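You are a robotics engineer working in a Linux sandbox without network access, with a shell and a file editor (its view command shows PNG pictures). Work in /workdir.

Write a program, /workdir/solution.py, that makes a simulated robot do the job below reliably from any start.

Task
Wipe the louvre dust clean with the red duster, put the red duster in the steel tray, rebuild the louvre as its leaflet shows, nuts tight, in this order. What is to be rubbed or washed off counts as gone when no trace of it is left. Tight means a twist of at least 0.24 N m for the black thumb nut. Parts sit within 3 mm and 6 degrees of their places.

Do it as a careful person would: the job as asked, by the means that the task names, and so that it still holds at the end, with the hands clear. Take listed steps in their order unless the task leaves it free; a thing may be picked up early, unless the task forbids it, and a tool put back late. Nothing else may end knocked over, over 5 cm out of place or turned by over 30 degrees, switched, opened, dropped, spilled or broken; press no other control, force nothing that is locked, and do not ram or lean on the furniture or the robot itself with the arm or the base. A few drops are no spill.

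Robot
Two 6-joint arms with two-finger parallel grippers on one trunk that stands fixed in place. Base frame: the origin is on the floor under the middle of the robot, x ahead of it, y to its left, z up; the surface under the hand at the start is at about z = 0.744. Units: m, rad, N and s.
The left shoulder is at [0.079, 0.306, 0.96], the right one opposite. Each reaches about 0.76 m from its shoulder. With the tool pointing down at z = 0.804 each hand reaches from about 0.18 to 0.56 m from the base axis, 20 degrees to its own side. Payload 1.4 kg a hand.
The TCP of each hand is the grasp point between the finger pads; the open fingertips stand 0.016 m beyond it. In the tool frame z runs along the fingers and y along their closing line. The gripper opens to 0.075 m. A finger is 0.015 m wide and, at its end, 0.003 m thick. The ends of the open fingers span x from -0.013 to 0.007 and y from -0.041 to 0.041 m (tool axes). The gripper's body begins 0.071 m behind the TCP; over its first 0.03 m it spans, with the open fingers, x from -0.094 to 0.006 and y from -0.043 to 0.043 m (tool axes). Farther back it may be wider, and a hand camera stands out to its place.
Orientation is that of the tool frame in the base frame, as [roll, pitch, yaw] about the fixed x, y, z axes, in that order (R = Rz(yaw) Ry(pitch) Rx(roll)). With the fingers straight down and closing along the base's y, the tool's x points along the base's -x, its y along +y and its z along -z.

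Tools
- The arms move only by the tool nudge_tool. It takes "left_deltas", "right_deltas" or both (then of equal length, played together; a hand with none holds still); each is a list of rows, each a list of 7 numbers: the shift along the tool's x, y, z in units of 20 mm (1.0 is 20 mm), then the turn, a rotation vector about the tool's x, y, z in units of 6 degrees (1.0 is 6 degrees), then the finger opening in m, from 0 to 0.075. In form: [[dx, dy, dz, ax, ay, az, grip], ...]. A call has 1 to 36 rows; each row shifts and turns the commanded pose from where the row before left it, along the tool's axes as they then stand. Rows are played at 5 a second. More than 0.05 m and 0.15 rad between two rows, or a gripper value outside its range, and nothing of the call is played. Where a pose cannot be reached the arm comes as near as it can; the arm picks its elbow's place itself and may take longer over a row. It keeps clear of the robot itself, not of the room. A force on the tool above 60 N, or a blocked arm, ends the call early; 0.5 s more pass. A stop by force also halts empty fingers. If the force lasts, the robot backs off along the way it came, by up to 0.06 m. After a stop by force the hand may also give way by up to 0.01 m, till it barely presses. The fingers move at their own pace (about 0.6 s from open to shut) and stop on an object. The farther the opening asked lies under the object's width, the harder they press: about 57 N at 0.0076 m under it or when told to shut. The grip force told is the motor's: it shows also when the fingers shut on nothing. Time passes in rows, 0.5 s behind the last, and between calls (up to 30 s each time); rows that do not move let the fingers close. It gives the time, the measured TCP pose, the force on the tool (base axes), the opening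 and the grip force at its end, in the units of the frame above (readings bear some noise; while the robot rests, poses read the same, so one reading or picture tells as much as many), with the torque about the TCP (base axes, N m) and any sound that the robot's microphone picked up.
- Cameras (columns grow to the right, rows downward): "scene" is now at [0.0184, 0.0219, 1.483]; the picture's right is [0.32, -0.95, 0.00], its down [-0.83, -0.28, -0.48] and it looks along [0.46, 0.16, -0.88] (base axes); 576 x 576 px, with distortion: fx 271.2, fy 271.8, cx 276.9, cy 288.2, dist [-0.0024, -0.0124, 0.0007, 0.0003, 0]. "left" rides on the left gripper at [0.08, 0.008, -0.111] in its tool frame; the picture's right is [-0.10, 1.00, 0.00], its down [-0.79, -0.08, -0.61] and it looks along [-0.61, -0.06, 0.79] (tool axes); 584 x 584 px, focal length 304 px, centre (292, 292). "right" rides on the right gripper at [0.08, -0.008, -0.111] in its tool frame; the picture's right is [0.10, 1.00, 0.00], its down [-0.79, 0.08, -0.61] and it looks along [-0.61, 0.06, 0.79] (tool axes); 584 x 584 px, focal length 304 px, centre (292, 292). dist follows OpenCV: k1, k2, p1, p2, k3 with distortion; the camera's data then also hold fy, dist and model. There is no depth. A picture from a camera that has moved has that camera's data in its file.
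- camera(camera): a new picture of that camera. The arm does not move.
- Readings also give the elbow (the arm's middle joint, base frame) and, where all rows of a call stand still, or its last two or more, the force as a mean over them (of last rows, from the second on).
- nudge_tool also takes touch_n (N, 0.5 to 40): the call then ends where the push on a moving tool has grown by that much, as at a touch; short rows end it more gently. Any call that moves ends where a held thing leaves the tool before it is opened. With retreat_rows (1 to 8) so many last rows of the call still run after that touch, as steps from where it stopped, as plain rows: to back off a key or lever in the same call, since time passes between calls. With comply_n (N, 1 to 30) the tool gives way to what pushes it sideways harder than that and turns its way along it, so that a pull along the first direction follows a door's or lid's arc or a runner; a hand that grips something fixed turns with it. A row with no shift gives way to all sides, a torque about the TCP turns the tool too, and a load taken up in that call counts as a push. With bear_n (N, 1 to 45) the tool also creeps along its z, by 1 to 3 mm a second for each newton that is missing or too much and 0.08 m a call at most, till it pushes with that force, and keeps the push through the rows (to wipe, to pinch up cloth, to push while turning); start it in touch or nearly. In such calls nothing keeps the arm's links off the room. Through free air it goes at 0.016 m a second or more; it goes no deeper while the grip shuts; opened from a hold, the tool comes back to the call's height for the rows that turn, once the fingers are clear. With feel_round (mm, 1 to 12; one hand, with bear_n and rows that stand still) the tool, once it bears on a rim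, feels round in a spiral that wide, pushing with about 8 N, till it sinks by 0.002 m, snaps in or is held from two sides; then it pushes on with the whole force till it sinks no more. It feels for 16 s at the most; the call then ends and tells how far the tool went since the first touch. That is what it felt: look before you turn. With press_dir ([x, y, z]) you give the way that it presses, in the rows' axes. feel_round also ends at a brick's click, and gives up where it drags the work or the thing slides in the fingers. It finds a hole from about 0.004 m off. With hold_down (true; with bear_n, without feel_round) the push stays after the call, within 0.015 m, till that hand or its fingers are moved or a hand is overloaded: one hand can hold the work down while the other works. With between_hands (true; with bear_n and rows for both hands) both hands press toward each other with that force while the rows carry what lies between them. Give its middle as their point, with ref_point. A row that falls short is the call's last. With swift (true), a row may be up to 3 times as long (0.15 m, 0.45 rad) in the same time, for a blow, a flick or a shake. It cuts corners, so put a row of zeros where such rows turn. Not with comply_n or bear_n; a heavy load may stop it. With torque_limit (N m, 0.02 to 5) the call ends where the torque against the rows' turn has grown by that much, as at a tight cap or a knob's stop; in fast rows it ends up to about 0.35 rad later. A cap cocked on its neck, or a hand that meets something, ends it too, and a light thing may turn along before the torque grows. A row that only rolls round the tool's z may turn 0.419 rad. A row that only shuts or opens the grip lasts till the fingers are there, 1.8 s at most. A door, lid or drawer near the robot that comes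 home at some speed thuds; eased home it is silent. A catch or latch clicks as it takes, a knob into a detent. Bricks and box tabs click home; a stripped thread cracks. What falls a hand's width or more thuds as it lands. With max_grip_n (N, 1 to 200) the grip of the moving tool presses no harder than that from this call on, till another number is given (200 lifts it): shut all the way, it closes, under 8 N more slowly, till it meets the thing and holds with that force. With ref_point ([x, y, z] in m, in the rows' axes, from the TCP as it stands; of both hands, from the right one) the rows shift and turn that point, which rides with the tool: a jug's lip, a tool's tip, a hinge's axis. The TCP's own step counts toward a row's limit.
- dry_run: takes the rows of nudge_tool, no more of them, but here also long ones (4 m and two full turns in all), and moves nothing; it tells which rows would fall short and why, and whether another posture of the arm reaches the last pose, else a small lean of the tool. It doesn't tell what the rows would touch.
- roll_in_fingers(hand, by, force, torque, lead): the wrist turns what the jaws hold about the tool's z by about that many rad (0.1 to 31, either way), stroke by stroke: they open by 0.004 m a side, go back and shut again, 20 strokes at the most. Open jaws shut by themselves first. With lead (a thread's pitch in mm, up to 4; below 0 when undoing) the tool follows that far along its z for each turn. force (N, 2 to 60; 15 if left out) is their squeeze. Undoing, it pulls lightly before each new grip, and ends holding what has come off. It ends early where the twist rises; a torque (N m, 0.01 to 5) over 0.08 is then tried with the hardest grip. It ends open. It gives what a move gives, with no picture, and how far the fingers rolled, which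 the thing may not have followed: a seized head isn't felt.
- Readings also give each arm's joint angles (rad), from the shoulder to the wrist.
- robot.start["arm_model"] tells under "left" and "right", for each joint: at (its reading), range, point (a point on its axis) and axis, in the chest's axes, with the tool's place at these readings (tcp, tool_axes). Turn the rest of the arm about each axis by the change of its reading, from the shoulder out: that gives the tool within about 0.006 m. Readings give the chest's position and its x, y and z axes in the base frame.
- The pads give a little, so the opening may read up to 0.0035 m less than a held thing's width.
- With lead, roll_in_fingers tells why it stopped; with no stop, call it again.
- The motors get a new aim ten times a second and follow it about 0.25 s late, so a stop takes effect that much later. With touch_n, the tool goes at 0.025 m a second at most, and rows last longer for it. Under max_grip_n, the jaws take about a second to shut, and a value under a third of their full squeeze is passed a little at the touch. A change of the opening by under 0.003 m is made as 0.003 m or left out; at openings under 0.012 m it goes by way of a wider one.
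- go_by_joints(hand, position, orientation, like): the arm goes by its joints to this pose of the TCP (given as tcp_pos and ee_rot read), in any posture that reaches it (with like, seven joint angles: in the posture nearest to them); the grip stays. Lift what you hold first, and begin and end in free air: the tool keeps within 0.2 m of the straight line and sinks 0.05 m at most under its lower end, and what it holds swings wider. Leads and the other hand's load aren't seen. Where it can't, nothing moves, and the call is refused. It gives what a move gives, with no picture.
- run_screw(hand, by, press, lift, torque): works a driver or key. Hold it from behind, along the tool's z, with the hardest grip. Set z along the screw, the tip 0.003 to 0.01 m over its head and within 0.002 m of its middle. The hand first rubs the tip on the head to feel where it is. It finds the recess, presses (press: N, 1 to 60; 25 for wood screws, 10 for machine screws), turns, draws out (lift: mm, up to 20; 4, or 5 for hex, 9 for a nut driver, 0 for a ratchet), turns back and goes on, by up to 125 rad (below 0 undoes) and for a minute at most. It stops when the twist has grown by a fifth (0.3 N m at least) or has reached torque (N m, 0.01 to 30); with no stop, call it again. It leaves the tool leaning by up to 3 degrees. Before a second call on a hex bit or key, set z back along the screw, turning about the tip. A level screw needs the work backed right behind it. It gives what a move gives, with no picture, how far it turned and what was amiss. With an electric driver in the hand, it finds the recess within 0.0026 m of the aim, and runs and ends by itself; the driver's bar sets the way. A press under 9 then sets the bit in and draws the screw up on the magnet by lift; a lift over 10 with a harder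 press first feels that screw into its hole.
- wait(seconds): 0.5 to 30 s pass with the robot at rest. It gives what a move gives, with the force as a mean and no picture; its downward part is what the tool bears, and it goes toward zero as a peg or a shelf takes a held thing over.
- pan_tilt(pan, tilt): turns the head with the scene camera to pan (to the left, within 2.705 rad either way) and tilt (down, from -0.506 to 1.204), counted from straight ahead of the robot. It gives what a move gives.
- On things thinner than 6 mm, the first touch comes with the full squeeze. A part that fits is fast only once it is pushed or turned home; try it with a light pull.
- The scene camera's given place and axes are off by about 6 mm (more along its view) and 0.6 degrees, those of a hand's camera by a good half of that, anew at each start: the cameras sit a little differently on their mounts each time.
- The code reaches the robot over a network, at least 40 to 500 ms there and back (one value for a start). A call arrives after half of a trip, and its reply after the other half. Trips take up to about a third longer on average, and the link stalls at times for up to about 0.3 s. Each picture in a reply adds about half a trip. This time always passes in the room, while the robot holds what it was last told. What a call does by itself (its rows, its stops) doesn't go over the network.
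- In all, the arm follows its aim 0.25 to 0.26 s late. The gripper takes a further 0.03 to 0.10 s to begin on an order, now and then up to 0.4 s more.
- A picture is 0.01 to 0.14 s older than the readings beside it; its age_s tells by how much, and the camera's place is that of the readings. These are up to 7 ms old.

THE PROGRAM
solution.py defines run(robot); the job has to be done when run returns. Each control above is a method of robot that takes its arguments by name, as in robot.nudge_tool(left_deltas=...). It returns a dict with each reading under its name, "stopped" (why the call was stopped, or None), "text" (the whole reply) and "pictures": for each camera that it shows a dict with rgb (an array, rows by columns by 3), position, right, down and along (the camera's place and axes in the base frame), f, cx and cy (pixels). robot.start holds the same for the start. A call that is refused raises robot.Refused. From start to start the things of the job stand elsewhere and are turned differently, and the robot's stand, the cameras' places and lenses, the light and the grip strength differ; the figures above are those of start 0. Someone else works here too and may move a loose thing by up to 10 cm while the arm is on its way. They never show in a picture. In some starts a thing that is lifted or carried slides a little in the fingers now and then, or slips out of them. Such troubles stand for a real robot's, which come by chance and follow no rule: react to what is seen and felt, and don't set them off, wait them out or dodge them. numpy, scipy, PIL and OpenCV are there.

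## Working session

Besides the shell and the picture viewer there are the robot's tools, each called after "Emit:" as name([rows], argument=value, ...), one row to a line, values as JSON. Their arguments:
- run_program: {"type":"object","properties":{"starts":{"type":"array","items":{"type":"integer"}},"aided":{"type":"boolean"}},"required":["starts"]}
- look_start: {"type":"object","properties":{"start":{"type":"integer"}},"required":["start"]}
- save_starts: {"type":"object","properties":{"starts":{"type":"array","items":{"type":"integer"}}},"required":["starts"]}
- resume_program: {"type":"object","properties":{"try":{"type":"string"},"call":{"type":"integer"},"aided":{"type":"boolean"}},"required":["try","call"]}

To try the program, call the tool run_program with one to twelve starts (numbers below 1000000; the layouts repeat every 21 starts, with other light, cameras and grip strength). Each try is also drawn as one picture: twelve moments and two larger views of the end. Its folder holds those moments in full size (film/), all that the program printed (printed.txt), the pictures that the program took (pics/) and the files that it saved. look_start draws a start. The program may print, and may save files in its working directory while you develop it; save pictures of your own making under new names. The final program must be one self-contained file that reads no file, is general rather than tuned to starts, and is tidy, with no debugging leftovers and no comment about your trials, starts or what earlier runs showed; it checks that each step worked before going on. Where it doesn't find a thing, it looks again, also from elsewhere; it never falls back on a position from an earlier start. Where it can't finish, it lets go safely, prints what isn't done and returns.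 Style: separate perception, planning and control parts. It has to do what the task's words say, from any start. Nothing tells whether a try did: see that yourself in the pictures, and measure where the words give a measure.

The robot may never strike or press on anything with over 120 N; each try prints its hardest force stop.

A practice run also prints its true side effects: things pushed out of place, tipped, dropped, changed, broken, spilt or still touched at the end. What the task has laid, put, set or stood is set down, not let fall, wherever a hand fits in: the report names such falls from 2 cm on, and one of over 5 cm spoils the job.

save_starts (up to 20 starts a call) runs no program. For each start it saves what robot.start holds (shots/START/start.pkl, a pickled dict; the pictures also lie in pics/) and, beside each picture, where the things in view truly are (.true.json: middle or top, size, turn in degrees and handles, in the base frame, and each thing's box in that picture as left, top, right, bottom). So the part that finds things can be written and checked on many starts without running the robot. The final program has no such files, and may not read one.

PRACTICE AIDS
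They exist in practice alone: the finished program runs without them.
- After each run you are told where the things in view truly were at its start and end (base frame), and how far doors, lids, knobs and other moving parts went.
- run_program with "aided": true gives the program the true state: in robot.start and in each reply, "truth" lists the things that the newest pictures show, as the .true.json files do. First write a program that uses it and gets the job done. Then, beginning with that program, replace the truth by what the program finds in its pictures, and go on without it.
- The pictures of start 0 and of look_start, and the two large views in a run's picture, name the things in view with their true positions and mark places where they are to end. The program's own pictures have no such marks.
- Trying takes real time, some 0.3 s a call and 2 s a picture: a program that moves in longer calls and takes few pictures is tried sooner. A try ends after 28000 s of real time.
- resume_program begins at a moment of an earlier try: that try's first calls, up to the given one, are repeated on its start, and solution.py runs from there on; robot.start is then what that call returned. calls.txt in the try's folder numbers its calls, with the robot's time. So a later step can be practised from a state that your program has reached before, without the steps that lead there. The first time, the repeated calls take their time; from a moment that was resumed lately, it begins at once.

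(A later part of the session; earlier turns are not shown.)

```bash
cd /workdir && ./stp 033 bar | cut -c1-700
```

```text
115 316 left 4.78 t0 r-27 326held + fit 32/45/164 [-0.1 -0.1 0 0.4 0 -0] T[-41.5 17.8 28] 0 |-1.8 0.4 3.1 344 right 0.16 t19.8 r-0.2 353held + fit 48/52/164 [0 0.2 0 0.1 -0.2 -0] T[-3.1 -12.9 16] 0 |0.2 2.8 8.1 comb 4.0 |0.5 -1 6.3 comb 7.0 |0.3 -1 7.3 in + bar [2.8 1.3 4.9] |0.3 1.6 7.9 |0.6 2.1 8.7 |0.6 1.3 7.8 seen [-1 3.9] HUNT tie bar [0 0 8 90] NO T[1.3 2.6 4] 1 seen [-1 6.2] sits NO T[1.3 2.6 4] 1 ! seen down in its seat seen [-1.1 4] HUNT tie bar [0 0 8 90] NO T[1.3 2.6 4] 1 seen [-0.8 4.8] sits NO T[1.3 2.6 4] 1 406 right 0.12 t16.4 r-0.6 415held + fit 40/48/164 [0 0 0 0.4 0 0.1] T[-3.6 -11 19] 0 |0.2 2.4 6.4 comb 4.0 |0.7 0 6.5 comb 7.0 |0.2 -0.5 7.4 in NO bar [4.6 -0.4 5.2] !s not
116 303 left 3.59 t14.2 r-18 313held + fit 30/50/164 [-0.1 0 0 0.5 0 -0] T[-0.9 15.1 17] 1 |-0.2 -0.6 2.1 in + bar [0.6 -0.4 0] |0 -0.2 3.3 |0.7 0.5 3.1 seen [0 1.5] sits + T[0 3.1 0] 0 
117 406 left 2.11 t34.5 r9 415held + fit 36/59/164 [0 -0.1 0 -0.1 -0.1 -0] T[-1.1 15.9 15] 1 |3.1 -1.4 9.5 comb 4.0 |6.2 -4.9 9.9 comb 7.0 |-0.2 0.7 3.6 in NO bar [-9.1 1.8 0.8] !s not go into its seat |1.3 -0.1 0.6  442held + fit 30/53/164 [-0.1 0 0 0.3 -0.1 0.2] T[-3.8 2.2 17] 1 |3.7 -1.3 8 comb 4.0 |2.5 0.2 7.8 comb 7.0 |4.7 -2 8.7 in NO bar [-0.5 17.1 6.9] !s not go into its seat |1.7 -0.6 0.3  467held + fit 29/59/164 [0 -0.1 0 0 0.1 -0.1] T[-39.8 21.4 30] 0 |0.9 0.9 -0.4 474 left 0.42 t4.8 r0.3 483held + fit 19/44/164 [-0.1 -0.1 0 -0.3 -0.1 -0.1] T[-1.9 12 13] 3 |1.2 -1.6 10.2 comb 4.0 |-1.1 -1.3 10.3 comb 7.0 |-1.3 -0.8 5.6 in + bar [2.8 0.3 3.4] |1 -1.6 6.2 |0.4 -1.5 6.4 |0 -1.1 6.2 s
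118 329 right 0.49 t10 r0 339held + fit 35/44/164 [0 0.1 0 0.4 0 0] T[-0.6 -15.5 17] 0 |0.9 1.4 5.6 comb 4.0 |1.1 -2.2 10.2 comb 7.0 |-0.6 -2.7 5.5 in + bar [2.4 -0.4 2.4] |1.5 1.1 6.5 |2.1 0.9 6.3 |1 1.6 6.3 seen [-1.4 4.8] HUNT tie bar [0 0 8 90] (array([1.7 1.2 12.3 89.5]) array([0.02 -0.01 1])) T[2.8 2.2 4] 1 seen [-1.5 4.7] sits NO T[2.8 2.2 4] 1 ! seen down in its seat seen [-1.5 5] HUNT tie bar [0 0 8 90] (array([1.7 1.2 12.3 89.5]) array([0.02 -0.02 1])) T[2.8 2.2 4] 1 seen [-1.5 4.7] sits NO T[2.8 2.2 4] 1 387 right 0.37 t11.3 r-1.1 396held + fit 39/45/164 [0 0.1 0 0.6 0 0] T[-1.2 -11.5 17] 1 |0.1 2.1 5.6 comb 4.0 |1.3 -2.1 10.4 comb 7.0 |-0.1 -1 9.2 in NO bar [5 0.8 6.3] !s not go 
119 316 left 1.2 t0 r0 325held + fit 39/47/164 [0 0.1 0 -0.4 0 -0.1] T[0.2 -14.1 19] 0 |1 0 2.7 in + bar [0 -0.9 0.7] |1.1 0.2 3.7 |1 0.7 3.8 seen [0.1 1.1] sits + T[1.3 1.8 0] 0 
120 327 left 1.8 t24.7 r9 336held + fit 33/60/164 [0 0.1 0 0.4 -0.1 0.2] T[-1.3 13.8 12] 1 |0.6 -0.2 7.7 comb 4.0 |0.5 0.4 9.4 comb 7.0 |-0.6 -0.9 4.3 in + bar [0.4 0.7 2.1] |0.3 -1 5 |0.9 -2.5 4.9 seen [0.1 2] sits + T[1.5 0.1 0] 0 
123 334 left 0.16 t10 r0 343held + fit 26/46/164 [-0.1 -0.2 0 0.4 -0.1 0] T[-0.4 20.3 15] 1 |0.6 -1.7 3.3 in + bar [1.8 0.6 1.7] |0.8 -1.7 4.1 |1.4 -1.6 4.6 seen [-0.2 1.5] sits + T[0.5 -0.3 0] 0 
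124 320 left 0.97 t5 r0 329held + fit 28/47/164 [0 -0.1 0 -0.2 0 -0] T[-1.1 13.3 16] 0 |1.3 0 10.1 comb 4.0 |0.9 -0.7 4 in + bar [-0.8 0.8 2] |0.8 0.2 3.9 |0.9 0.4 4.1 seen [0.1 2] sits + T[0.4 2.2 1] 0 
127 332 left 2.38 t9.9 r-9 342held + fit 27/48/164 [-0.1 0 0 0.2 0 -0.1] T[-0.9 12.1 14] 3 |-0.9 -1.3 8.1 comb 4.0 |0.1 -2 3 in + bar [1.4 0.2 2.2] |0.6 -1.5 4 |-0.1 -1.3 4.1 seen [0 1.6] sits + T[1.1 1.5 0] 0 
129 320 right 1.27 t35 r0 329held + fit 26/43/164 [0 0.1 0 0 -0.1 -0.2] T[1.7 -17.6 12] 1 |1.2 1.8 3.5 in + bar [1.9 -1.3 2.3] |1.7 1.6 4.7 |0.7 2.1 4.6 seen [-0.1 1.2] sits + T[1.1 2.6 0] 0 
131 326 left 1.9 t0 r0 336held + fit 28/41/164 [0 0 0 0 -0.1 0] T[-0.6 -12 22] 1 |1.7 2.2 2.6 in + bar [2.5 -2 1.9] |1.9 2.5 3.1 |2.2 1.8 2.5 seen [-1.5 4.9] HUNT tie bar [0 0 8 90] (array([2.7 1.6 12.4 89]) array([0.02 -0.01 1])) T[3 2.5 3] 1 seen [-1 4.3] sits NO T[3 2.5 3] 1 ! seen down in its seat seen [-1.2 4.5] HUNT tie bar [0 0 8 90] (array([2.8 1.5 12.4 89]) array([0.02 -0.01 1])) T[3 2.5 3] 1 seen [-1 4.3] sits NO T[3 2.5 3] 1 375 left 1.24 t11.3 r-0.7 384held + fit 28/42/164 [0 0.1 0 0.4 0 0.1] T[-2.3 -10.6 18] 1 |1 -0.1 3.6 in + bar [-0.2 -0.9 1.4] |0.9 -0.1 4.5 |1.1 -0.3 4.5 seen [0.2 1.2] sits + T[0.3 0.1 0] 0 
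133 331 left 0.47 t10 r0 340held + fit 31/51/164 [-0.1 -0.3 0 0.2 0 -0.1] T[0.1 19.4 17] 1 |0 -1.2 3 in + bar [1.3 0.1 1.3] |0.5 -1.3 3.9 |0.8 -1.6 4.4 seen [0.3 2.2] sits + T[1.6 -0.5 0] 0 
```

```bash
cd /workdir && grep -H "CHECKPOINT fitting the tie" runs/033*/log.txt | sed 's/=== CHECKPOINT//' ; cat src/10_geometry.py | sed -n 1,110p; cat dev/x3.py dev/ed.py; python - <<'E'
import pickle
d=pickle.load(open('/workdir/runs/033_start117/data.pkl','rb'))
print([t for t in d['truth'] if 'tie' in t['name']][-1])
E
```

```text
runs/033_start115/log.txt:[313]  fitting the tie bar t 554.6 real 808
runs/033_start116/log.txt:[300]  fitting the tie bar t 446.0 real 827
runs/033_start117/log.txt:[402]  fitting the tie bar t 700.1 real 1292
runs/033_start118/log.txt:[326]  fitting the tie bar t 543.6 real 1216
runs/033_start119/log.txt:[313]  fitting the tie bar t 543.4 real 856
runs/033_start120/log.txt:[323]  fitting the tie bar t 619.6 real 940
runs/033_start123/log.txt:[330]  fitting the tie bar t 515.3 real 913
runs/033_start124/log.txt:[317]  fitting the tie bar t 527.6 real 844
runs/033_start127/log.txt:[329]  fitting the tie bar t 592.8 real 992
runs/033_start129/log.txt:[306]  fitting the tie bar t 513.9 real 791
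runs/033_start131/log.txt:[323]  fitting the tie bar t 545.1 real 821
runs/033_start133/log.txt:[327]  fitting the tie bar t 505.1 real 902
"""Wipes the cooler louvre, puts the duster in the tray and rebuilds the louvre as its leaflet shows.

All places are kept in the louvre's own axes: u away from the robot, v to its left and z up from the
top of the frame, with the origin in the middle of the opening. Poses are 4 x 4 matrices.
"""
import copy
import itertools

import cv2
import numpy as np
from scipy import ndimage
from scipy.spatial.transform import Rotation

# ======================================================================================================
# Geometry
# ======================================================================================================

DEG = np.pi / 180
UP = np.array([0.0, 0.0, 1.0])


def rot(vector):
    vector = np.asarray(vector, float)
    return Rotation.from_rotvec(vector.reshape(-1, 3)).as_matrix().reshape(vector.shape + (3,))


def rot_about(axis, angle):
    return rot(np.multiply.outer(angle, np.eye(3)[axis]))


def rotvec(matrix):
    return Rotation.from_matrix(matrix.reshape(-1, 3, 3)).as_rotvec().reshape(matrix.shape[:-1])


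def pose(position=(0, 0, 0), rotation=np.eye(3)):
    position = np.asarray(position, float)
    result = np.zeros(np.broadcast_shapes(position.shape[:-1], rotation.shape[:-2]) + (4, 4))
    result[..., :3, :3], result[..., :3, 3], result[..., 3, 3] = rotation, position, 1
    return result


def flat_pose(u, v, z, yaw=0.0):
    return pose(np.stack(np.broadcast_arrays(u, v, z), -1), rot_about(2, yaw))


def inv(T):
    back = np.swapaxes(T[..., :3, :3], -1, -2)
    return pose(-(back @ T[..., :3, 3:])[..., 0], back)


def apply(T, points):
    return np.asarray(points, float) @ np.swapaxes(T[..., :3, :3], -1, -2) + T[..., None, :3, 3]


def place_of(T):
    return T[..., :3, 3]


def yaw_of(T):
    return np.arctan2(T[..., 1, 0], T[..., 0, 0])


def shifted(T, shift):
    return pose(shift) @ T


def raised(T, height):
    return shifted(T, np.multiply.outer(height, UP))


def twist(vector):
    """The pose of a small motion given as rotation vector and shift."""
    return pose(vector[..., 3:], rot(vector[..., :3]))


def untwist(T):
    return np.concatenate([rotvec(T[..., :3, :3]), place_of(T)], -1)


def blend(A, B, shares):
    turn = rotvec(A[:3, :3].T @ B[:3, :3])
    return pose(place_of(A) + np.outer(shares, place_of(B) - place_of(A)), A[:3, :3] @ rot(np.outer(shares, turn)))


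def grid(*ranges):
    return [axis.ravel() for axis in np.meshgrid(*ranges, indexing="ij")]


def span(limit, step):
    count = int(round(limit / step))
    return np.arange(-count, count + 1) * step


def norm(vectors):
    return np.linalg.norm(vectors, axis=-1)


def wrap(angle, period=2 * np.pi):
    return (angle + period / 2) % period - period / 2


def tool_axes(yaw, tilt=0.0, roll=0.0):
    """Fingers down and the camera looking along yaw; tilt swings the fingertips that way, roll aside."""
    return rot_about(2, yaw) @ rot_about(0, roll) @ rot_about(1, -np.asarray(tilt)) @ np.diag([-1.0, 1.0, -1.0])


class Kinematics:
    """One arm's joints, in the base frame. Every method takes whole arrays of poses or joint angles."""

    LOW = np.array([-2.583, -1.536, 0.035, -1.536, 0.035, -2.059])
import random
_R=random.Random(_os.urandom(4))
_TODO={P:_R.choice(ks) for P,ks in DROPS.items()}
_play=Arm.play
def _dropping(a,joints,grip=None,may_stop=False,**k):
    if _H.get('armed') and len(joints)>3:
        _H['armed']=False;m=_R.randrange(_H['from'](len(joints)),len(joints));P=_H['job'].fitter.grasp.thing.part
        _play(a,list(joints[:m+1])+[joints[m]],[0]*m+[P.size[1]+0.008]*2,may_stop=True);_play(a,[joints[m]]*3,0,may_stop=True)
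        LOG('INJECTED DROP',P.name);raise Trouble('the left arm stopped: held thing left')
    return _play(a,joints,grip,may_stop,**k)
Arm.play=_dropping
def _arm_carry(s,h):
    P=s.grasp.thing.part
    if P in _TODO:
        _TODO[P]-=1
        if _TODO[P]==0: _H.update({'armed':True,'from':lambda n:0})
before(Fitter,'carry',_arm_carry)
def sub(f,*pairs):
    import glob
    f=glob.glob('/workdir/src/%s*'%f)[0] if f[0].isdigit() else '/workdir/'+f
    s=open(f).read()
    for a,b in pairs:
        assert a in s,(f,a);s=s.replace(a,b)
    open(f,'w').write(s)
def cut(f,a,b,new):
    import glob
    f=glob.glob('/workdir/src/%s*'%f)[0] if f[0].isdigit() else '/workdir/'+f
    s=open(f).read();i=s.index(a);j=s.index(b,i+1) if b else len(s);open(f,'w').write(s[:i]+new+s[j:])
{'name': 'tie bar', 'centre': [0.464, 0.064, 0.785], 'size': [0.28, 0.01, 0.016], 'yaw': 101.0, 'tilt': 3, 'foot_top_z': [0.77, 0.8]}
```

```bash
cd /workdir && cp -r src src_033b && python - <<'E'
import sys;sys.path.insert(0,'dev')
from ed import *
sub('85',("""        self.misfits += 1
        arm.poise(""","""        self.misfits += 1
        if seat.part is BAR:
            return BarLayer(arm, self.grasp.goal, self.in_hand).lay_in() and self.holding
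        arm.poise("""),
("""        if seat.part is BAR:
            for end, angle, along in ((-1, 0.8, -0.001), (1, 1.6, 0), (-1, 1.2, 0.001)):
                self.swing(home, key @ pose([end * BAR.size[0] / 2, 0, 0]), angle, along, pitch=-0.7 * end)
            arm.press(home)
""",""),
("""        if seat.part is BAR:
            return miss[2] < seat.entry - 0.0015 and norm(miss[:2]) < 0.0045
""",""),
("0.006 if seat.part in (BAR, NUT) else 0.009","0.006 if seat.part is NUT else 0.009"),
("class NutDriver:",'''class BarLayer:
    """Lays the tie bar in. One lower corner leads: it has room in the near pocket, and is slid to that pocket's walls.

    A stance tells how far that corner is from the end wall, the side wall and the floor (mm), and how the bar
    is rolled and pitched about it (degrees).
    """

    def __init__(self, arm, goal, in_hand):
        self.arm, self.side = arm, np.sign(place_of(inv(goal) @ arm.calibration.root)[1])
        corner = pose(BAR.size * [-0.5, 0.5 * self.side, -1])
        self.pocket, self.hold = goal @ corner, inv(in_hand @ corner)

    def tools(self, stances):
        along, aside, up, roll, pitch = np.transpose(stances)
        shift = np.stack([along, -self.side * aside, up], -1) * MM
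        return self.pocket @ pose(shift, rot_about(1, -pitch * DEG) @ rot_about(0, -self.side * roll * DEG)) @ self.hold

    @property
    def corner(self):
        return place_of(inv(self.pocket) @ self.arm.tool @ inv(self.hold)) * [1, -self.side, 1] / MM

    def move(self, stances, rows, grip=None):
        path = np.vstack([np.linspace(a, b, rows + 1)[1:] for a, b in zip(stances, stances[1:])])
        self.arm.play(self.arm.led(self.tools(path)), grip)

    def lay_in(self):
        arm = self.arm
        arm.poise(self.tools((2.5, 4, 14, 12, 3)), place_of(inv(self.hold)), 0.0012)
        self.move([(2.5, 4, 14, 12, 3), (2.5, 4, 2, 12, 3)], 4)
        self.move([(2.5, 4, 2, 12, 3), (2.5, -3.5, 0, 12, 3)], 5)
        self.move([(2.5, -3.5, 0, 12, 3), (-4.5, -3.5, 0, 12, 3)], 5)
        along, aside, _ = self.corner + (1.4, 0.4, 0)
        self.move([(along - 3, aside - 3, 0, 12, 3), (along - 2, aside - 2.5, -2, 5, 3), (along + 2, aside - 2, -3, 0, 3), (along - 2, aside, -3, 0, 3)], 3)
        along, aside, _ = along, self.corner[1], 0
        self.move([(along - 2 * (-1) ** i, aside, -3, 0, pitch) for i, pitch in enumerate((3, 2, 1, 0, -0.5))] + [(along, aside, -3, 0, 0)], 3)
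        along, aside, up = self.corner
        if up > 7:
            return False
        arm.play([arm.q, arm.q], [arm.grip, 0.013])
        self.move([(along, aside + swing, up + 1, 0, 0) for swing in (0, 6, 0, -6, 0)], 4)
        arm.set_fingers(0)
        self.move([(along + swing, aside, -3, 0, -0.5) for swing in (0, 2, -2, 0)], 3)
        return True


class NutDriver:'''))
E
cat > dev/x4.py <<'E'
import random
_R=random.Random(_os.urandom(4))
def BT(j):
    c=j.workplace;TRUE(c,'',0*UP);ts=[t for t in c.robot.last.get('truth',[]) if 'tie bar' in t['name']]
    if not ts: return '?'
    t=ts[0];p=apply(c.Fi,[t['centre']])[0]*1000
    return f"T{p.round(1)} y{t['yaw']+yaw_of(c.base)/DEG-90:.0f} t{t['tilt']} h{round((t['foot_top_z'][1]-t['foot_top_z'][0])*1000)}"
wrap_method(BarLayer,'move',lambda s,r,*a:LOG(' mv',s.corner.round(1),(s.pocket[:3,:3].T@_H['job'].workplace.base[:3,:3]@s.arm.force*[1,-s.side,1]).round(),BT(_H['job'])))
def _barloop(j):
    f=j.fitter;goal=flat_pose(0,0,0.008,np.pi/2);seat=SEATS[BAR]
    while _H.setdefault('k',0)<REPS:
        if not f.holding: j.fetch(BAR,goal)
        f.carry(seat.clear+0.012);true=f.in_hand;_H['k']+=1
        e=[_R.uniform(-1,1)*x*(_H['k']>1) for x in ERR];f.in_hand=true@pose([-0.07,0,0])@flat_pose(e[0]*MM,e[1]*MM,e[2]*MM,e[3]*DEG)@pose([0.07,0,0])
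        ok=f.insert();f.in_hand=true;arm=f.grasp.arm
        LOG('RESULT',ok,np.round(e,1),BT(j))
        arm.glide(raised(arm.tool,0.05),step=0.008)
    LOG('DONE')
Job.barloop=_barloop
Job.finish=lambda j:None
STEPS=lambda s:[x for x in s if x[1] in('look_round','clear_opening') or x[1]=='fit' and x[2] is VANE]+[('bar loop','barloop')]
E
python dev/build.py log.py job.py "REPS=4;ERR=(2.5,2,2,0.7)" x4.py "RESUME=('033_start117',402)"
```

```text
(no output)
```

Emit:
resume_program(try="033_start117", call=402, aided=true)

```text
start 117: the program ran to its end; ended at 852 s after 86 calls; force stops 0; side effects: louvre comb is still touched; picture: runs/034_start117/film.png
truly, at the start (base frame, m): red duster middle [0.709, -0.142, 0.751], its own corners [[0.623, -0.098, 0.769], [0.692, -0.176, 0.74], [0.661, -0.212, 0.736], [0.731, -0.139, 0.736]], 27% lying open; louvre dust middle [0.599, 0.079, 0.772], turned -79.0 degrees; steel tray top [0.547, -0.408, 0.739], turned -88.0 degrees; washed vane middle [0.419, 0.367, 0.756], turned -91.0 degrees; washed vane middle [0.419, 0.341, 0.756], turned -91.0 degrees; washed vane middle [0.418, 0.315, 0.756], turned -91.0 degrees; washed vane middle [0.418, 0.289, 0.756], turned -91.0 degrees; washed vane middle [0.418, 0.263, 0.756], turned -91.0 degrees; washed vane middle [0.474, -0.19, 0.756], turned -73.0 degrees; washed vane middle [0.482, -0.215, 0.756], turned -73.0 degrees; washed vane middle [0.489, -0.24, 0.756], turned -73.0 degrees; washed vane middle [0.497, -0.265, 0.756], turned -73.0 degrees; tie bar middle [0.68, 0.174, 0.743], turned 116.0 degrees; trim strip middle [0.434, 0.521, 0.75], turned 9.0 degrees; trim strip middle [0.444, 0.462, 0.75], turned 9.0 degrees; black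 thumb nut middle [0.472, 0.021, 0.741], turned 100.0 degrees
truly, at the end (base frame, m): red duster middle [0.552, -0.408, 0.755], its own corners [[0.521, -0.417, 0.74], [0.532, -0.432, 0.743], [0.548, -0.421, 0.74], [0.592, -0.358, 0.742]], 22% lying open; steel tray top [0.547, -0.406, 0.739], turned -88.0 degrees; washed vane middle [0.447, 0.162, 0.758], turned -79.0 degrees; washed vane middle [0.451, 0.135, 0.758], turned -79.0 degrees; washed vane middle [0.469, 0.053, 0.758], turned -79.0 degrees; washed vane middle [0.457, 0.108, 0.758], turned -79.0 degrees; washed vane middle [0.464, 0.08, 0.758], turned -79.0 degrees; washed vane middle [0.474, 0.025, 0.758], turned -79.0 degrees; washed vane middle [0.478, -0.002, 0.758], turned -79.0 degrees; washed vane middle [0.484, -0.03, 0.758], turned -79.0 degrees; washed vane middle [0.491, -0.057, 0.758], turned -79.0 degrees; tie bar middle [0.497, 0.043, 0.824], turned 102.0 degrees; trim strip middle [0.444, 0.462, 0.75], turned 9.0 degrees; black thumb nut middle [0.566, 0.373, 0.741], turned 124.0 degrees; black thumb nut middle [0.554, 0.313, 0.741], turned 5.0 degrees; black thumb nut middle [0.669, 0.372, 0.741], turned -82.0 degrees
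```

```bash
cd /workdir; ./lg 034_start117 402 600
```

```text
402 == bar loop t 700.2 real 934
406 stock bar(23378) [1 1 2 0 1 4]
406 grasp left 2.11 [211.7 151.7 -13.6] yaw -75.1 tilt 34.5 roll 9.0 -> [-1.4 76.7 12.6] yaw -90.0 tilt 34.5 roll 9.0 |[-0.7 1.1 -1.4] 3.9
410 fingers 0.0092 57.0
414  SLID bar [1 -2 3] tilt 1 h 15
417 held UNSEEN fit 27/44/164 [0 0 0 0 0 0] ['true' ([-1.1 15.9 23.0] 1)] mine [-1.2 16.6 23.7 -89.9]
422  poise [0.2 -0.7 0.9 -1.2]
423  mv [3.7 7.8 5.9] [0 -1 2] T[5.1 -4.7 14] y0 t13 h33
424  mv [3.1 1.2 4.2] [1 2 1] T[-1.8 -3.3 13] y0 t14 h34
425  mv [-2.6 2 2.7] [0 2 -1] T[-3 1 12] y0 t14 h35
426  SLID bar [3 -2 -1] tilt 3 h 7
426  mv [-2.2 2.7 0.2] [-1 -4 1] T[-0.1 0.4 7] y0 t3 h31
427  mv [1.4 1.5 2.4] [-1 -2 2] T[1.5 -1.9 4] y1 t1 h21
428  SLID bar [-3 3 -0] tilt 1 h 4
429  mv [2.1 3.6 7.5] [-1 -3 1] T[2.7 -1.1 3] y1 t1 h23
430 fingers 0.0092 57.1
431  mv [3 2.2 6.6] [0 -3 3] T[2.7 -1.1 3] y1 t1 h23
431 RESULT True [0 0 0 0] T[2.7 -1.1 3] y1 t1 h23
433  SLID bar [-1 -2 -3] tilt 1 h 51
436 held True fit 37/60/164 [-0.1 -0.9 0 0 0.1 -0.3] ['true' ([-4.3 15.5 14.0] 1)] mine [-4.3 21.1 17 -90.5]
437  SLID bar [-4 2 0] tilt 12 h 36
442  poise [0.1 -0.1 1.3 -0.8]
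443  mv [6.5 11.2 9.6] [-2 -2 5] T[9.2 -9.5 17] y1 t15 h39
444  mv [7 10.8 9.5] [0 2 4] T[9.2 -9.5 17] y1 t16 h41
445  mv [2.1 11.7 9.5] [1 2 4] T[6.7 -7 17] y0 t16 h41
446  mv [4.5 21.4 9.3] [-1 -5 5] T[21.6 -8.9 15] y1 t4 h35
447  mv [8.3 29.2 10.5] [0 -1 6] T[30.2 -11.6 9] y1 t2 h22
447 RESULT False [1.5 0.9 1 -0.5] T[30.2 -11.6 9] y1 t2 h22
454 held UNSEEN fit 34/45/164 [0 -0.5 0 -0.4 -0.1 -0.3] ['true' ([-5.2 10.6 18.0] 1)] mine [-4.4 16.8 21.5 -90.1]
462  poise [-0.1 0.8 -0.1 0.3]
463  mv [3.3 5.6 6.1] [0 -1 3] T[4.9 -5.6 14] y1 t13 h34
464  mv [5.8 4.9 6] [0 1 2] T[4.5 -7.6 15] y1 t14 h36
465  mv [1 5.2 6] [2 1 1] T[2.9 -5.3 15] y1 t15 h36
466  mv [4.3 8.3 5.8] [-1 -5 3] T[9.6 -7.6 14] y1 t3 h32
467  mv [5.9 12.7 7] [0 -1 3] T[15.5 -8.7 7] y1 t1 h16
469  SLID bar [2 1 -3] tilt 0 h 12
469  mv [5.8 13 11.7] [-1 -3 0] T[14.3 -9.5 7] y2 t0 h16
470 fingers 0.0089 57.2
471  mv [11.2 22.5 10.8] [0 -1 3] T[25.7 -13.8 8] y1 t2 h20
471 RESULT True [2.4 -0.8 -2 -0.3] T[25.7 -13.8 8] y1 t2 h20
476 held True fit 48/60/164 [-0.1 -0.6 0.1 -0.6 -0.2 -0.5] ['true' ([-1.7 7.9 8.0] 1)] mine [-1.5 11.8 14.4 -90.1]
482  poise [0.1 -0.1 0.2 -1.5]
483  mv [5.9 9.2 8.3] [0 0 3] T[10.4 -8.7 12] y1 t14 h27
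484  mv [6.5 9.2 7.9] [0 1 0] T[11.4 -8.9 11] y1 t15 h27
485  mv [2 9.6 7.6] [1 2 2] T[8.6 -7.4 13] y1 t15 h30
486  mv [4.8 17 8.2] [0 -3 3] T[18.4 -9.3 10] y1 t2 h24
487  mv [12 26.1 8.5] [-1 -2 3] T[27.3 -16.1 7] y1 t2 h16
487 RESULT False [-1.3 -1.3 0.8 -0.1] T[27.3 -16.1 7] y1 t2 h16
488 DONE
488 == finish t 851.7 real 1124
488 END t 851.7 real 1124 left 0
```

```bash
cd /workdir && sed -n 106,174p src/10_geometry.py; cat src/40_calibration.py | sed -n 30,92p; ./lg 033_start117 483 510 | tail -4
```

```text
class Kinematics:
    """One arm's joints, in the base frame. Every method takes whole arrays of poses or joint angles."""

    LOW = np.array([-2.583, -1.536, 0.035, -1.536, 0.035, -2.059])
    HIGH = np.array([3.019, 2.059, 3.054, 1.536, 3.107, 2.059])
    ZERO = np.array([0, 0, np.pi / 2, 0, np.pi / 2, 0])
    ZERO_TOOL = np.array([[0.0, 0, 1], [0, 1, 0], [-1, 0, 0]])
    SHOULDER, UPPER, FORE, WRIST = 0.02, 0.264, (0.245, 0.06), 0.074
    TOOL_TO_WRIST = np.array([-0.044, 0, -0.1662])
    MASSES = (0, 1.4, 1.0, 0.45, 0.35, 0.7)
    STRAIGHT_ELBOW = 0.42

    def __init__(self, side):
        self.side = side
        self.root = np.array([0.06, 0.3 * side, 0.96])
        links = [(0, 0, 0), (self.SHOULDER, 0, 0), (0, 0, self.UPPER), (self.FORE[0], 0, self.FORE[1]),
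                 (self.WRIST, 0, 0), (0, 0, 0), -self.ZERO_TOOL @ self.TOOL_TO_WRIST]
        self.points = self.root + np.cumsum(links, 0)
        self.axes = np.array([[0, 0, -side], [0, 1, 0], [0, 1, 0], [0, 1, 0], [0, 0, side], [-side, 0, 0]], float)

    def chain(self, q):
        """The joints' points with the TCP as the last, their axes, and the tool's axes."""
        turn, point = np.eye(3), np.broadcast_to(self.root, q.shape[:-1] + (3,))
        points, axes = [point], []
        for j in range(6):
            turn = turn @ rot((q[..., j, None] - self.ZERO[j]) * self.axes[j])
            axes.append(turn @ self.axes[j])
            points.append(points[-1] + turn @ (self.points[j + 1] - self.points[j]))
        return np.stack(points, -2), np.stack(axes, -2), turn @ self.ZERO_TOOL

    def forward(self, q):
        points, _, axes = self.chain(q)
        return pose(points[..., 6, :], axes)

    def inverse(self, T):
        """Joint angles; beyond reach the elbow reads as if it were bent backward."""
        wrist = place_of(T) + T[..., :3, :3] @ self.TOOL_TO_WRIST - self.root
        swing = np.arctan2(wrist[..., 1], wrist[..., 0])
        R = rot_about(2, -swing) @ T[..., :3, :3] @ self.ZERO_TOOL.T
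        pitch = np.arctan2(-R[..., 2, 0], R[..., 0, 0])
        aside = np.arcsin(np.clip(R[..., 1, 0], -1, 1))
        roll = np.arctan2(-R[..., 1, 2], R[..., 1, 1])
        out = norm(wrist[..., :2]) - self.SHOULDER - self.WRIST * np.cos(pitch)
        up = wrist[..., 2] + self.WRIST * np.sin(pitch)
        a, b, d = self.UPPER, np.hypot(*self.FORE), np.hypot(out, up)
        shoulder = np.arctan2(out, up) - np.arccos(np.clip((a * a + d * d - b * b) / (2 * a * d), -1, 1))
        bend = np.pi - np.arccos(np.clip((a * a + b * b - d * d) / (2 * a * b), -1, 1))
        elbow = bend + np.arctan2(self.FORE[1], self.FORE[0]) - 10 * np.maximum(d - a - b, 0)
        return np.stack([-self.side * swing, shoulder, elbow, pitch - shoulder - elbow + np.pi / 2,
                         np.pi / 2 + self.side * aside, -self.side * roll], -1)

    def slack(self, q):
        """The angle left to the nearest joint limit or to a straight elbow."""
        return np.minimum(np.minimum(q - self.LOW, self.HIGH - q).min(-1), q[..., 2] - self.STRAIGHT_ELBOW)

    def bearing_torques(self, q, point):
        """The joints' torques with which a point of the tool bears down by one newton."""
        points, axes, tool = self.chain(q)
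        return (np.cross(points[6] + tool @ point - points[:6], -UP) * axes).sum(1)

    def weight_torques(self, q):
        points, axes, tool = self.chain(q)
        middles = (points[..., :-1, :] + points[..., 1:, :]) / 2
        torques = np.zeros(q.shape)
        for j in range(6):
            lever = np.einsum("k,...kj->...j", self.MASSES[j:], middles[..., j:, :] - points[..., j:j + 1, :])
            torques[..., j] = (np.cross(lever, -9.81 * UP) * axes[..., j, :]).sum(-1)
        return torques

    def base(self, values):
        return self.root @ twist(values[..., :6]) @ self.from_root

    def modelled(self, q, values):
        return self.base(values) @ self.kinematics.forward(q + self.bend(q, values)) @ self.seat(values)

    def seat(self, values):
        return self.mount @ twist(values[..., 18:])

    def leftover(self, q):
        """The unexplained part of the latest view as a motion in tool axes, fading with distance from it."""
        seat = self.seat(self.values)
        share = np.exp(-(norm(q - self.latest) / self.NEARBY) ** 2)
        return seat @ twist(np.multiply.outer(share, self.rest)) @ inv(seat)

    def tool(self, q):
        return self.modelled(q, self.values) @ inv(self.seat(self.values)) @ self.leftover(q)

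    def camera(self, q):
        return self.tool(q) @ self.seat(self.values)

    def rough_joints(self, tool):
        """The readings at which the tool has this pose, to about a millimetre."""
        q = self.kinematics.inverse(inv(self.base(self.values)) @ tool)
        return q - self.bend(q, self.values)

    def joints(self, tool):
        q = self.rough_joints(tool)
        for _ in range(2):
            q = self.kinematics.inverse(inv(self.base(self.values)) @ tool @ inv(self.leftover(q))) - self.bend(q, self.values)
        return q

    def slopes(self, q):
        """The camera's modelled poses, and their motions for a change in each unknown."""
        cameras = self.modelled(q[:, None], self.values + np.vstack([0 * self.DOUBT, np.diag(self.DOUBT * 1e-3)]))
        return cameras[:, 0], np.swapaxes(untwist(inv(cameras[:, :1]) @ cameras[:, 1:]), 1, 2) / (self.DOUBT * 1e-3)

    def doubt(self, q):
        slopes = self.slopes(q[None])[1][0]
        return slopes @ self.covariance @ slopes.T + self.PLAY

    def learn(self, q, camera, information):
        information = np.linalg.solve(np.eye(6) + information @ self.PLAY, information)
        self.views = self.views[:10] + self.views[10:][-70:] + [(q, camera, information)]
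        joints, cameras, informations = (np.array(column) for column in zip(*self.views))
        for _ in range(4 if len(self.views) < 6 else 2):
            modelled, slopes = self.slopes(joints)
            misses = untwist(inv(modelled) @ cameras)
            surprise = np.einsum("ni,nij,nj->n", misses, informations, misses)
            trust = 1 / (1 + surprise / max(20, 3 * np.median(surprise))) if len(self.views) > 5 else np.ones(len(joints))
            weighted = np.einsum("n,nia,nij->naj", trust, slopes, informations)
            self.covariance = np.linalg.inv(np.einsum("naj,njb->ab", weighted, slopes) + np.diag(self.DOUBT ** -2.0))
            pull = np.einsum("naj,nj->a", weighted, misses) - (self.values - self.USUAL) / self.DOUBT ** 2
            self.values = self.values + self.covariance @ pull
        self.latest, self.rest = q, untwist(inv(self.modelled(q, self.values)) @ camera)


def camera_mount(picture, tool, opening):
    """The camera's true pose in tool axes, from the outline of the open fingers in its picture."""
    picture.camera = inv(tool) @ picture.told
    fit = Fit(picture, Hand.finger_shape(opening), pose(), spread(0.25, 3.2), picture.camera)
    return inv(fit.place) @ picture.camera if fit.share > 0.5 else picture.camera
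509  seen [0.2 2.3]
509 sits True ['true' ([1.1 1.2 0.0] 0)]
509 == bringing the nuts within reach t 915.5 real 1500
509 == fitting trim strip 1 t 915.5 real 1500
```

```bash
cd /workdir && python - <<'E'
import sys;sys.path.insert(0,'dev')
from ed import *
cut('10',"    def bearing_torques","    def weight_torques",'''    def levers(self, q, point):
        """The joints' torques with which a point of the tool pushes by one newton along each axis."""
        points, axes, tool = self.chain(q)
        return np.cross(axes, points[6] + tool @ point - points[:6]).T

''')
sub('70',("force * self.kinematics.bearing_torques(self.q, point) / self.STIFFNESS)","self.strain(point, -force * UP))"),
("    def comb(",'''    def strain(self, point, forces):
        """How far the joints' aims must lead for a point of the tool to push with these forces."""
        in_base = forces @ self.calibration.base(self.calibration.values)[:3, :3]
        return in_base @ self.kinematics.levers(self.q, point) / self.STIFFNESS

    def comb('''))
cut('85',"    def move(self, stances","class NutDriver",'''    def move(self, stages, rows):
        """Goes through stances, each followed by the push of the corner (N)."""
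        path = np.vstack([np.linspace(a, b, rows + 1)[1:] for a, b in zip(stages, stages[1:])])
        forces = path[:, 5:] * [1, -self.side, 1] @ self.pocket[:3, :3].T
        self.arm.play(self.arm.led(self.tools(path[:, :5])) + self.arm.strain(place_of(inv(self.hold)), forces))

    def lay_in(self):
        arm = self.arm
        arm.poise(self.tools((2.5, 4, 13, 12, 3)), place_of(inv(self.hold)), 0.0012)
        self.move([(2.5, 4, 13, 12, 3, 0, 0, 0), (2.5, 4, 7, 12, 3, 0, 0, 0), (2.5, 4, 6, 12, 3, 0, 0, -3)], 2)
        self.move([(2.5, 4, 6, 12, 3, 0, 0, -3), (2.5, 0, 5, 12, 3, 0, -4, -4)], 4)
        self.move([(2.5, 0, 5, 12, 3, 0, -4, -4), (0, 0, 4, 12, 3, -5, -2, -4)], 4)
        self.move([(0, 0, 4, 12, 3, -5, -2, -4), (0, 0, 0, 0, 3, -2, -2, -5)], 5)
        self.move([(0, 0, 0, 0, 3, -2, -2, -5), (0, 0, 0, 0, -0.5, -2, 0, -5)], 4)
        along, aside, up = self.corner
        if up > 7:
            return False
        arm.play([arm.q, arm.q], [arm.grip, 0.013])
        self.move([(along, aside + swing, up, 0, 0, 0, 0, 0) for swing in (0, 7, 0, -7, 0)], 4)
        return True


''')
sub('85',(".lay_in() and self.holding",".lay_in()"))
sub('dev/x4.py',("        arm.glide(raised(arm.tool,0.05)","        arm.settle(f.grasp.goal@f.grasp.grip.holds()[np.argmin(norm(place_of(f.grasp.grip.holds())-place_of(f.grasp.hold))+norm(rotvec(f.grasp.grip.holds()[:,:3,:3]@f.grasp.hold[:3,:3].T)))],1) if 0 else 0\n        if ok:\n            f.grasp.thing.place=goal;f.grasp.thing.astray=True;arm.glide(raised(arm.tool,0.04),0.025,step=0.008);f.room.held=None\n            if _H['k']<REPS: f.take([f.grasp.thing],[goal])\n            continue\n        arm.glide(raised(arm.tool,0.05)"))
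E
python dev/build.py log.py job.py "REPS=5;ERR=(2.5,2,2,0.7)" x4.py "RESUME=('033_start117',402)"
```

```text
(no output)
```

Emit:
resume_program(try="033_start117", call=402, aided=true)

```text
start 117: the program ran to its end; ended at 906 s after 134 calls; force stops 0; side effects: none; picture: runs/035_start117/film.png
truly, at the start (base frame, m): red duster middle [0.709, -0.142, 0.751], its own corners [[0.623, -0.098, 0.769], [0.692, -0.176, 0.74], [0.661, -0.212, 0.736], [0.731, -0.139, 0.736]], 27% lying open; louvre dust middle [0.599, 0.079, 0.772], turned -79.0 degrees; steel tray top [0.547, -0.408, 0.739], turned -88.0 degrees; washed vane middle [0.419, 0.367, 0.756], turned -91.0 degrees; washed vane middle [0.419, 0.341, 0.756], turned -91.0 degrees; washed vane middle [0.418, 0.315, 0.756], turned -91.0 degrees; washed vane middle [0.418, 0.289, 0.756], turned -91.0 degrees; washed vane middle [0.418, 0.263, 0.756], turned -91.0 degrees; washed vane middle [0.474, -0.19, 0.756], turned -73.0 degrees; washed vane middle [0.482, -0.215, 0.756], turned -73.0 degrees; washed vane middle [0.489, -0.24, 0.756], turned -73.0 degrees; washed vane middle [0.497, -0.265, 0.756], turned -73.0 degrees; tie bar middle [0.68, 0.174, 0.743], turned 116.0 degrees; trim strip middle [0.434, 0.521, 0.75], turned 9.0 degrees; trim strip middle [0.444, 0.462, 0.75], turned 9.0 degrees; black thumb nut middle [0.472, 0.021, 0.741], turned 100.0 degrees
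truly, at the end (base frame, m): red duster middle [0.552, -0.408, 0.755], its own corners [[0.521, -0.417, 0.74], [0.532, -0.432, 0.743], [0.548, -0.421, 0.74], [0.592, -0.358, 0.742]], 22% lying open; steel tray top [0.547, -0.406, 0.739], turned -88.0 degrees; washed vane middle [0.446, 0.163, 0.758], turned -79.0 degrees; washed vane middle [0.451, 0.135, 0.758], turned -79.0 degrees; washed vane middle [0.469, 0.053, 0.758], turned -79.0 degrees; washed vane middle [0.457, 0.108, 0.758], turned -79.0 degrees; washed vane middle [0.464, 0.08, 0.758], turned -79.0 degrees; washed vane middle [0.474, 0.025, 0.758], turned -79.0 degrees; washed vane middle [0.478, -0.002, 0.758], turned -79.0 degrees; washed vane middle [0.484, -0.03, 0.758], turned -79.0 degrees; washed vane middle [0.491, -0.057, 0.758], turned -79.0 degrees; tie bar middle [0.468, 0.052, 0.772], turned 101.0 degrees; trim strip middle [0.434, 0.521, 0.75], turned 9.0 degrees; black thumb nut middle [0.47, 0.59, 0.741], turned -45.0 degrees; black thumb nut middle [0.554, 0.313, 0.741], turned 5.0 degrees; vane holder middle [0.418, 0.314, 0.744], turned -91.0 degrees
```

```bash
cd /workdir; ./lg 035_start117 402 700 | grep -v -E "fingers|stock|poise"
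```

```text
402 == bar loop t 700.2 real 0
406 grasp left 2.1 [211.6 152.1 -13.1] yaw -75.1 tilt 34.5 roll 9.0 -> [-1.4 76.7 12.6] yaw -90.0 tilt 34.5 roll 9.0 |[-0.3 2.3 0.4] 0.8
410  MOVED bar [241 84] by [2 0 1] 11
417 held UNSEEN fit 29/45/164 [0 -0.1 0 0 0 0] ['true' ([-3.3 15.3 21.0] 0)] mine [-3.3 17.2 22 -89.9]
422  SLID bar [2 -2 3] tilt 13 h 17
423  mv [2.1 4.6 6.4] [1 0 1] T[2.1 -4.1 14] y0 t14 h34
424  mv [3.2 2.8 6.1] [1 2 5] T[1.1 -3.9 15] y0 t14 h36
425  mv [-0.4 3.9 6.5] [0 0 2] T[1.3 -2.9 14] y1 t14 h34
426  mv [-4.9 0.4 0.7] [-1 -3 1] T[0.1 1.4 6] y1 t3 h27
427  mv [-0.5 0.9 1.3] [-4 -3 3] T[1.5 -1.9 4] y1 t1 h23
429  mv [-0.7 0.9 3.5] [-1 -2 1] T[1.7 -1 3] y1 t1 h23
429 RESULT True [0 0 0 -0] T[1.7 -1 3] y1 t1 h23
433 grasp left 0.32 [0.1 71 13.5] yaw -89.3 tilt 10.0 roll 0.3 -> [0 72.4 12.5] yaw -90.0 tilt 10.0 roll 0.0 |[-0.7 0.7 -0.7] 0.3
437  SLID bar [-10 -5 35] tilt 2 h -32
442 held True fit 28/47/164 [-0.1 -0.2 0 0.5 -0.2 0] ['true' ([-1.9 12 21.0] 1)] mine [-1.7 10.5 18.9 -90.1]
447  mv [3.4 4.9 5.6] [-1 -3 2] T[4.5 -2.5 17] y0 t13 h38
448  mv [2.2 -2.9 3.4] [1 3 0] T[-1.2 -0.4 14] y0 t12 h37
449  mv [-2.8 -0.3 -0.3] [3 3 -1] T[-2.8 2 10] y-1 t13 h36
450  mv [-2.2 -3.2 0.3] [-1 -3 2] T[-0.8 1.6 10] y0 t4 h36
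451  mv [-1 -2 0.9] [0 1 -0] T[1.1 1.2 1] y0 t1 h19
453  SLID bar [-2 1 -7] tilt 0 h 5
453  mv [0.6 -1.7 4.1] [-2 -3 1] T[-1 0.6 0] y0 t0 h16
453 RESULT True [-1.9 -1.5 -0.3 0.5] T[-1 0.6 0] y0 t0 h16
457 grasp left 0.32 [-0.9 71.1 13.4] yaw -89.9 tilt 10.0 roll 0.3 -> [0 72.4 12.5] yaw -90.0 tilt 10.0 roll 0.0 |[0.1 0.6 -0.3] -0.5
461  SLID bar [1 1 4] tilt 0 h 2
465  SLID bar [2 0 -5] tilt 3 h 20
466 held True fit 21/47/164 [-0.1 0.1 0 0.1 0 -0.1] ['true' ([1.1 11.4 13.0] 3)] mine [0.6 10.2 19.9 -89.8]
473  mv [2.1 3 3.6] [-1 -2 2] T[2.7 -1.1 6] y1 t12 h18
474  mv [3.2 -1.5 1.2] [1 2 1] T[-0.1 0.4 5] y1 t12 h20
475  mv [0 -0.2 1.7] [2 3 0] T[-0.1 0.4 5] y1 t12 h20
476  mv [2.6 -2.7 -0.4] [-1 -3 1] T[0.5 -1.7 4] y1 t1 h23
477  mv [5.9 -1.5 4.8] [-4 -4 4] T[1.1 -3.9 6] y1 t1 h18
478  SLID bar [-7 1 -2] tilt 4 h 11
479  mv [6 -2.4 5] [-3 -4 -1] T[-0.2 -0.6 0] y0 t0 h16
479 RESULT True [-0.9 -0.7 -0.6 0.4] T[-0.2 -0.6 0] y0 t0 h16
483 grasp left 0.33 [-1.3 71 13.3] yaw -90.1 tilt 10.0 roll 0.3 -> [0 72.4 12.5] yaw -90.0 tilt 10.0 roll 0.0 |[-0.1 0.9 -0.7] 1.0
487  SLID bar [6 0 8] tilt 0 h 1
492 held True fit 30/48/164 [-0.1 -0.2 0 0.5 -0.1 0] ['true' ([-0.5 13.7 15.0] 1)] mine [-0.9 13.2 16.6 -90]
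497  mv [2.4 5.1 4.9] [-2 -3 2] T[4.7 -1.5 13] y1 t13 h32
498  mv [1.5 -0.5 2.9] [0 4 -0] T[0.9 0.2 10] y1 t12 h31
499  mv [-2.9 1.4 2.2] [4 2 0] T[0.1 1.4 9] y1 t12 h29
500  mv [-1.7 -0.7 -0.4] [-1 -3 2] T[1.1 1.2 6] y1 t2 h27
501  mv [2.3 0.4 1.8] [-2 -4 4] T[2.5 -2.1 4] y1 t1 h21
503  mv [3.2 0.8 5] [-1 -2 1] T[0.7 -0.8 3] y1 t1 h23
503 RESULT True [-2 0.3 -0.8 -0.2] T[0.7 -0.8 3] y1 t1 h23
507 grasp left 0.32 [-0.2 71.1 13.5] yaw -89.3 tilt 9.9 roll 0.3 -> [0 72.4 12.5] yaw -90.0 tilt 10.0 roll 0.0 |[0.2 0.2 -0.3] 1.8
518 held True fit 26/49/164 [-0.1 -0.2 0 0.5 -0.1 0] ['true' ([-5.1 16.7 23.0] 2)] mine [-5.4 15.5 20.7 -90.2]
529  mv [1.9 3.1 5.5] [-1 -2 4] T[1.7 -1 17] y-1 t12 h38
530  mv [1.7 -3 3.8] [0 2 1] T[-2.2 -0.2 14] y0 t12 h37
531  mv [-2.7 -1.2 2.3] [1 2 1] T[-3.8 2.2 12] y-1 t12 h37
532  mv [-2.4 -2.6 0.6] [-1 -3 1] T[-0.8 1.6 10] y0 t4 h37
533  mv [-1.6 -1.9 0.5] [-1 -3 1] T[0.1 1.4 2] y0 t1 h21
535  SLID bar [0 -1 -6] tilt 0 h 4
535  mv [0.3 -0.2 3.5] [-1 -2 -0] T[-0.2 -0.6 0] y0 t0 h16
535 RESULT True [-1.7 -1 -0.3 0.6] T[-0.2 -0.6 0] y0 t0 h16
536 DONE
536 == finish t 905.8 real 170
536 END t 905.8 real 170 left 0
```

```bash
cd /workdir && python - <<'E'
import sys;sys.path.insert(0,'dev')
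from ed import *
cut('85',"        self.move([(0, 0, 4, 12, 3, -5, -2, -4), (0, 0, 0, 0, 3","class NutDriver",'''        self.move([(0, 0, 4, 12, 3, -5, -2, -4), (0, 0, 0, 0, 3, -2, -2, -5)], 5)
        self.move([(0, 0, 0, 0, 3, -2, -2, -5), (0, 0, 0, 0, 0.5, -4, 0, -4), (-2, 0, 0, 0, 0.5, -5, 0, -2)], 3)
        along, aside, up = self.corner
        if up > 7:
            return False
        arm.play([arm.q, arm.q], [arm.grip, 0.013])
        self.move([(along - 0.7 * i, aside + swing, up - 1, 0, 0.5, 0, 0, 0) for i, swing in enumerate((0, 7, 0, -7, 0))], 4)
        return True


''')
E
cat > bl <<'E'
#!/usr/bin/env python
"""bl run: bar loop results; failures in full"""
import sys,glob,re
good=n=0
for d in sorted(glob.glob('/workdir/runs/%s*'%sys.argv[1])):
    buf=[];out=''
    for l in open(d+'/log.txt'):
        l=re.sub(r' +',' ',l.rstrip()).replace('[ ','[').replace('. ',' ').replace('.]',']').replace(' ]',']')
        if 'grasp' in l: buf=[l.split('->')[-1]]
        elif re.search(r' mv | held ',l): buf.append(l)
        elif 'RESULT' in l:
            ok=re.search(r'True.* h1[67]$',l);n+=1;good+=bool(ok);out+='+' if ok else '\n  '+'\n  '.join((buf if len(sys.argv)<3 else [])+[l])+'\n';buf=buf[:1]
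        elif re.search('TROUBLE|Error|SKIPPED',l): out+='<'+l[:60]+'>'
    print(d.split('/')[-1],out)
print(good,'of',n)
E
chmod +x bl
python dev/build.py log.py job.py "REPS=6;ERR=(2.5,2,2,0.7)" x4.py
```

```text
(no output)
```

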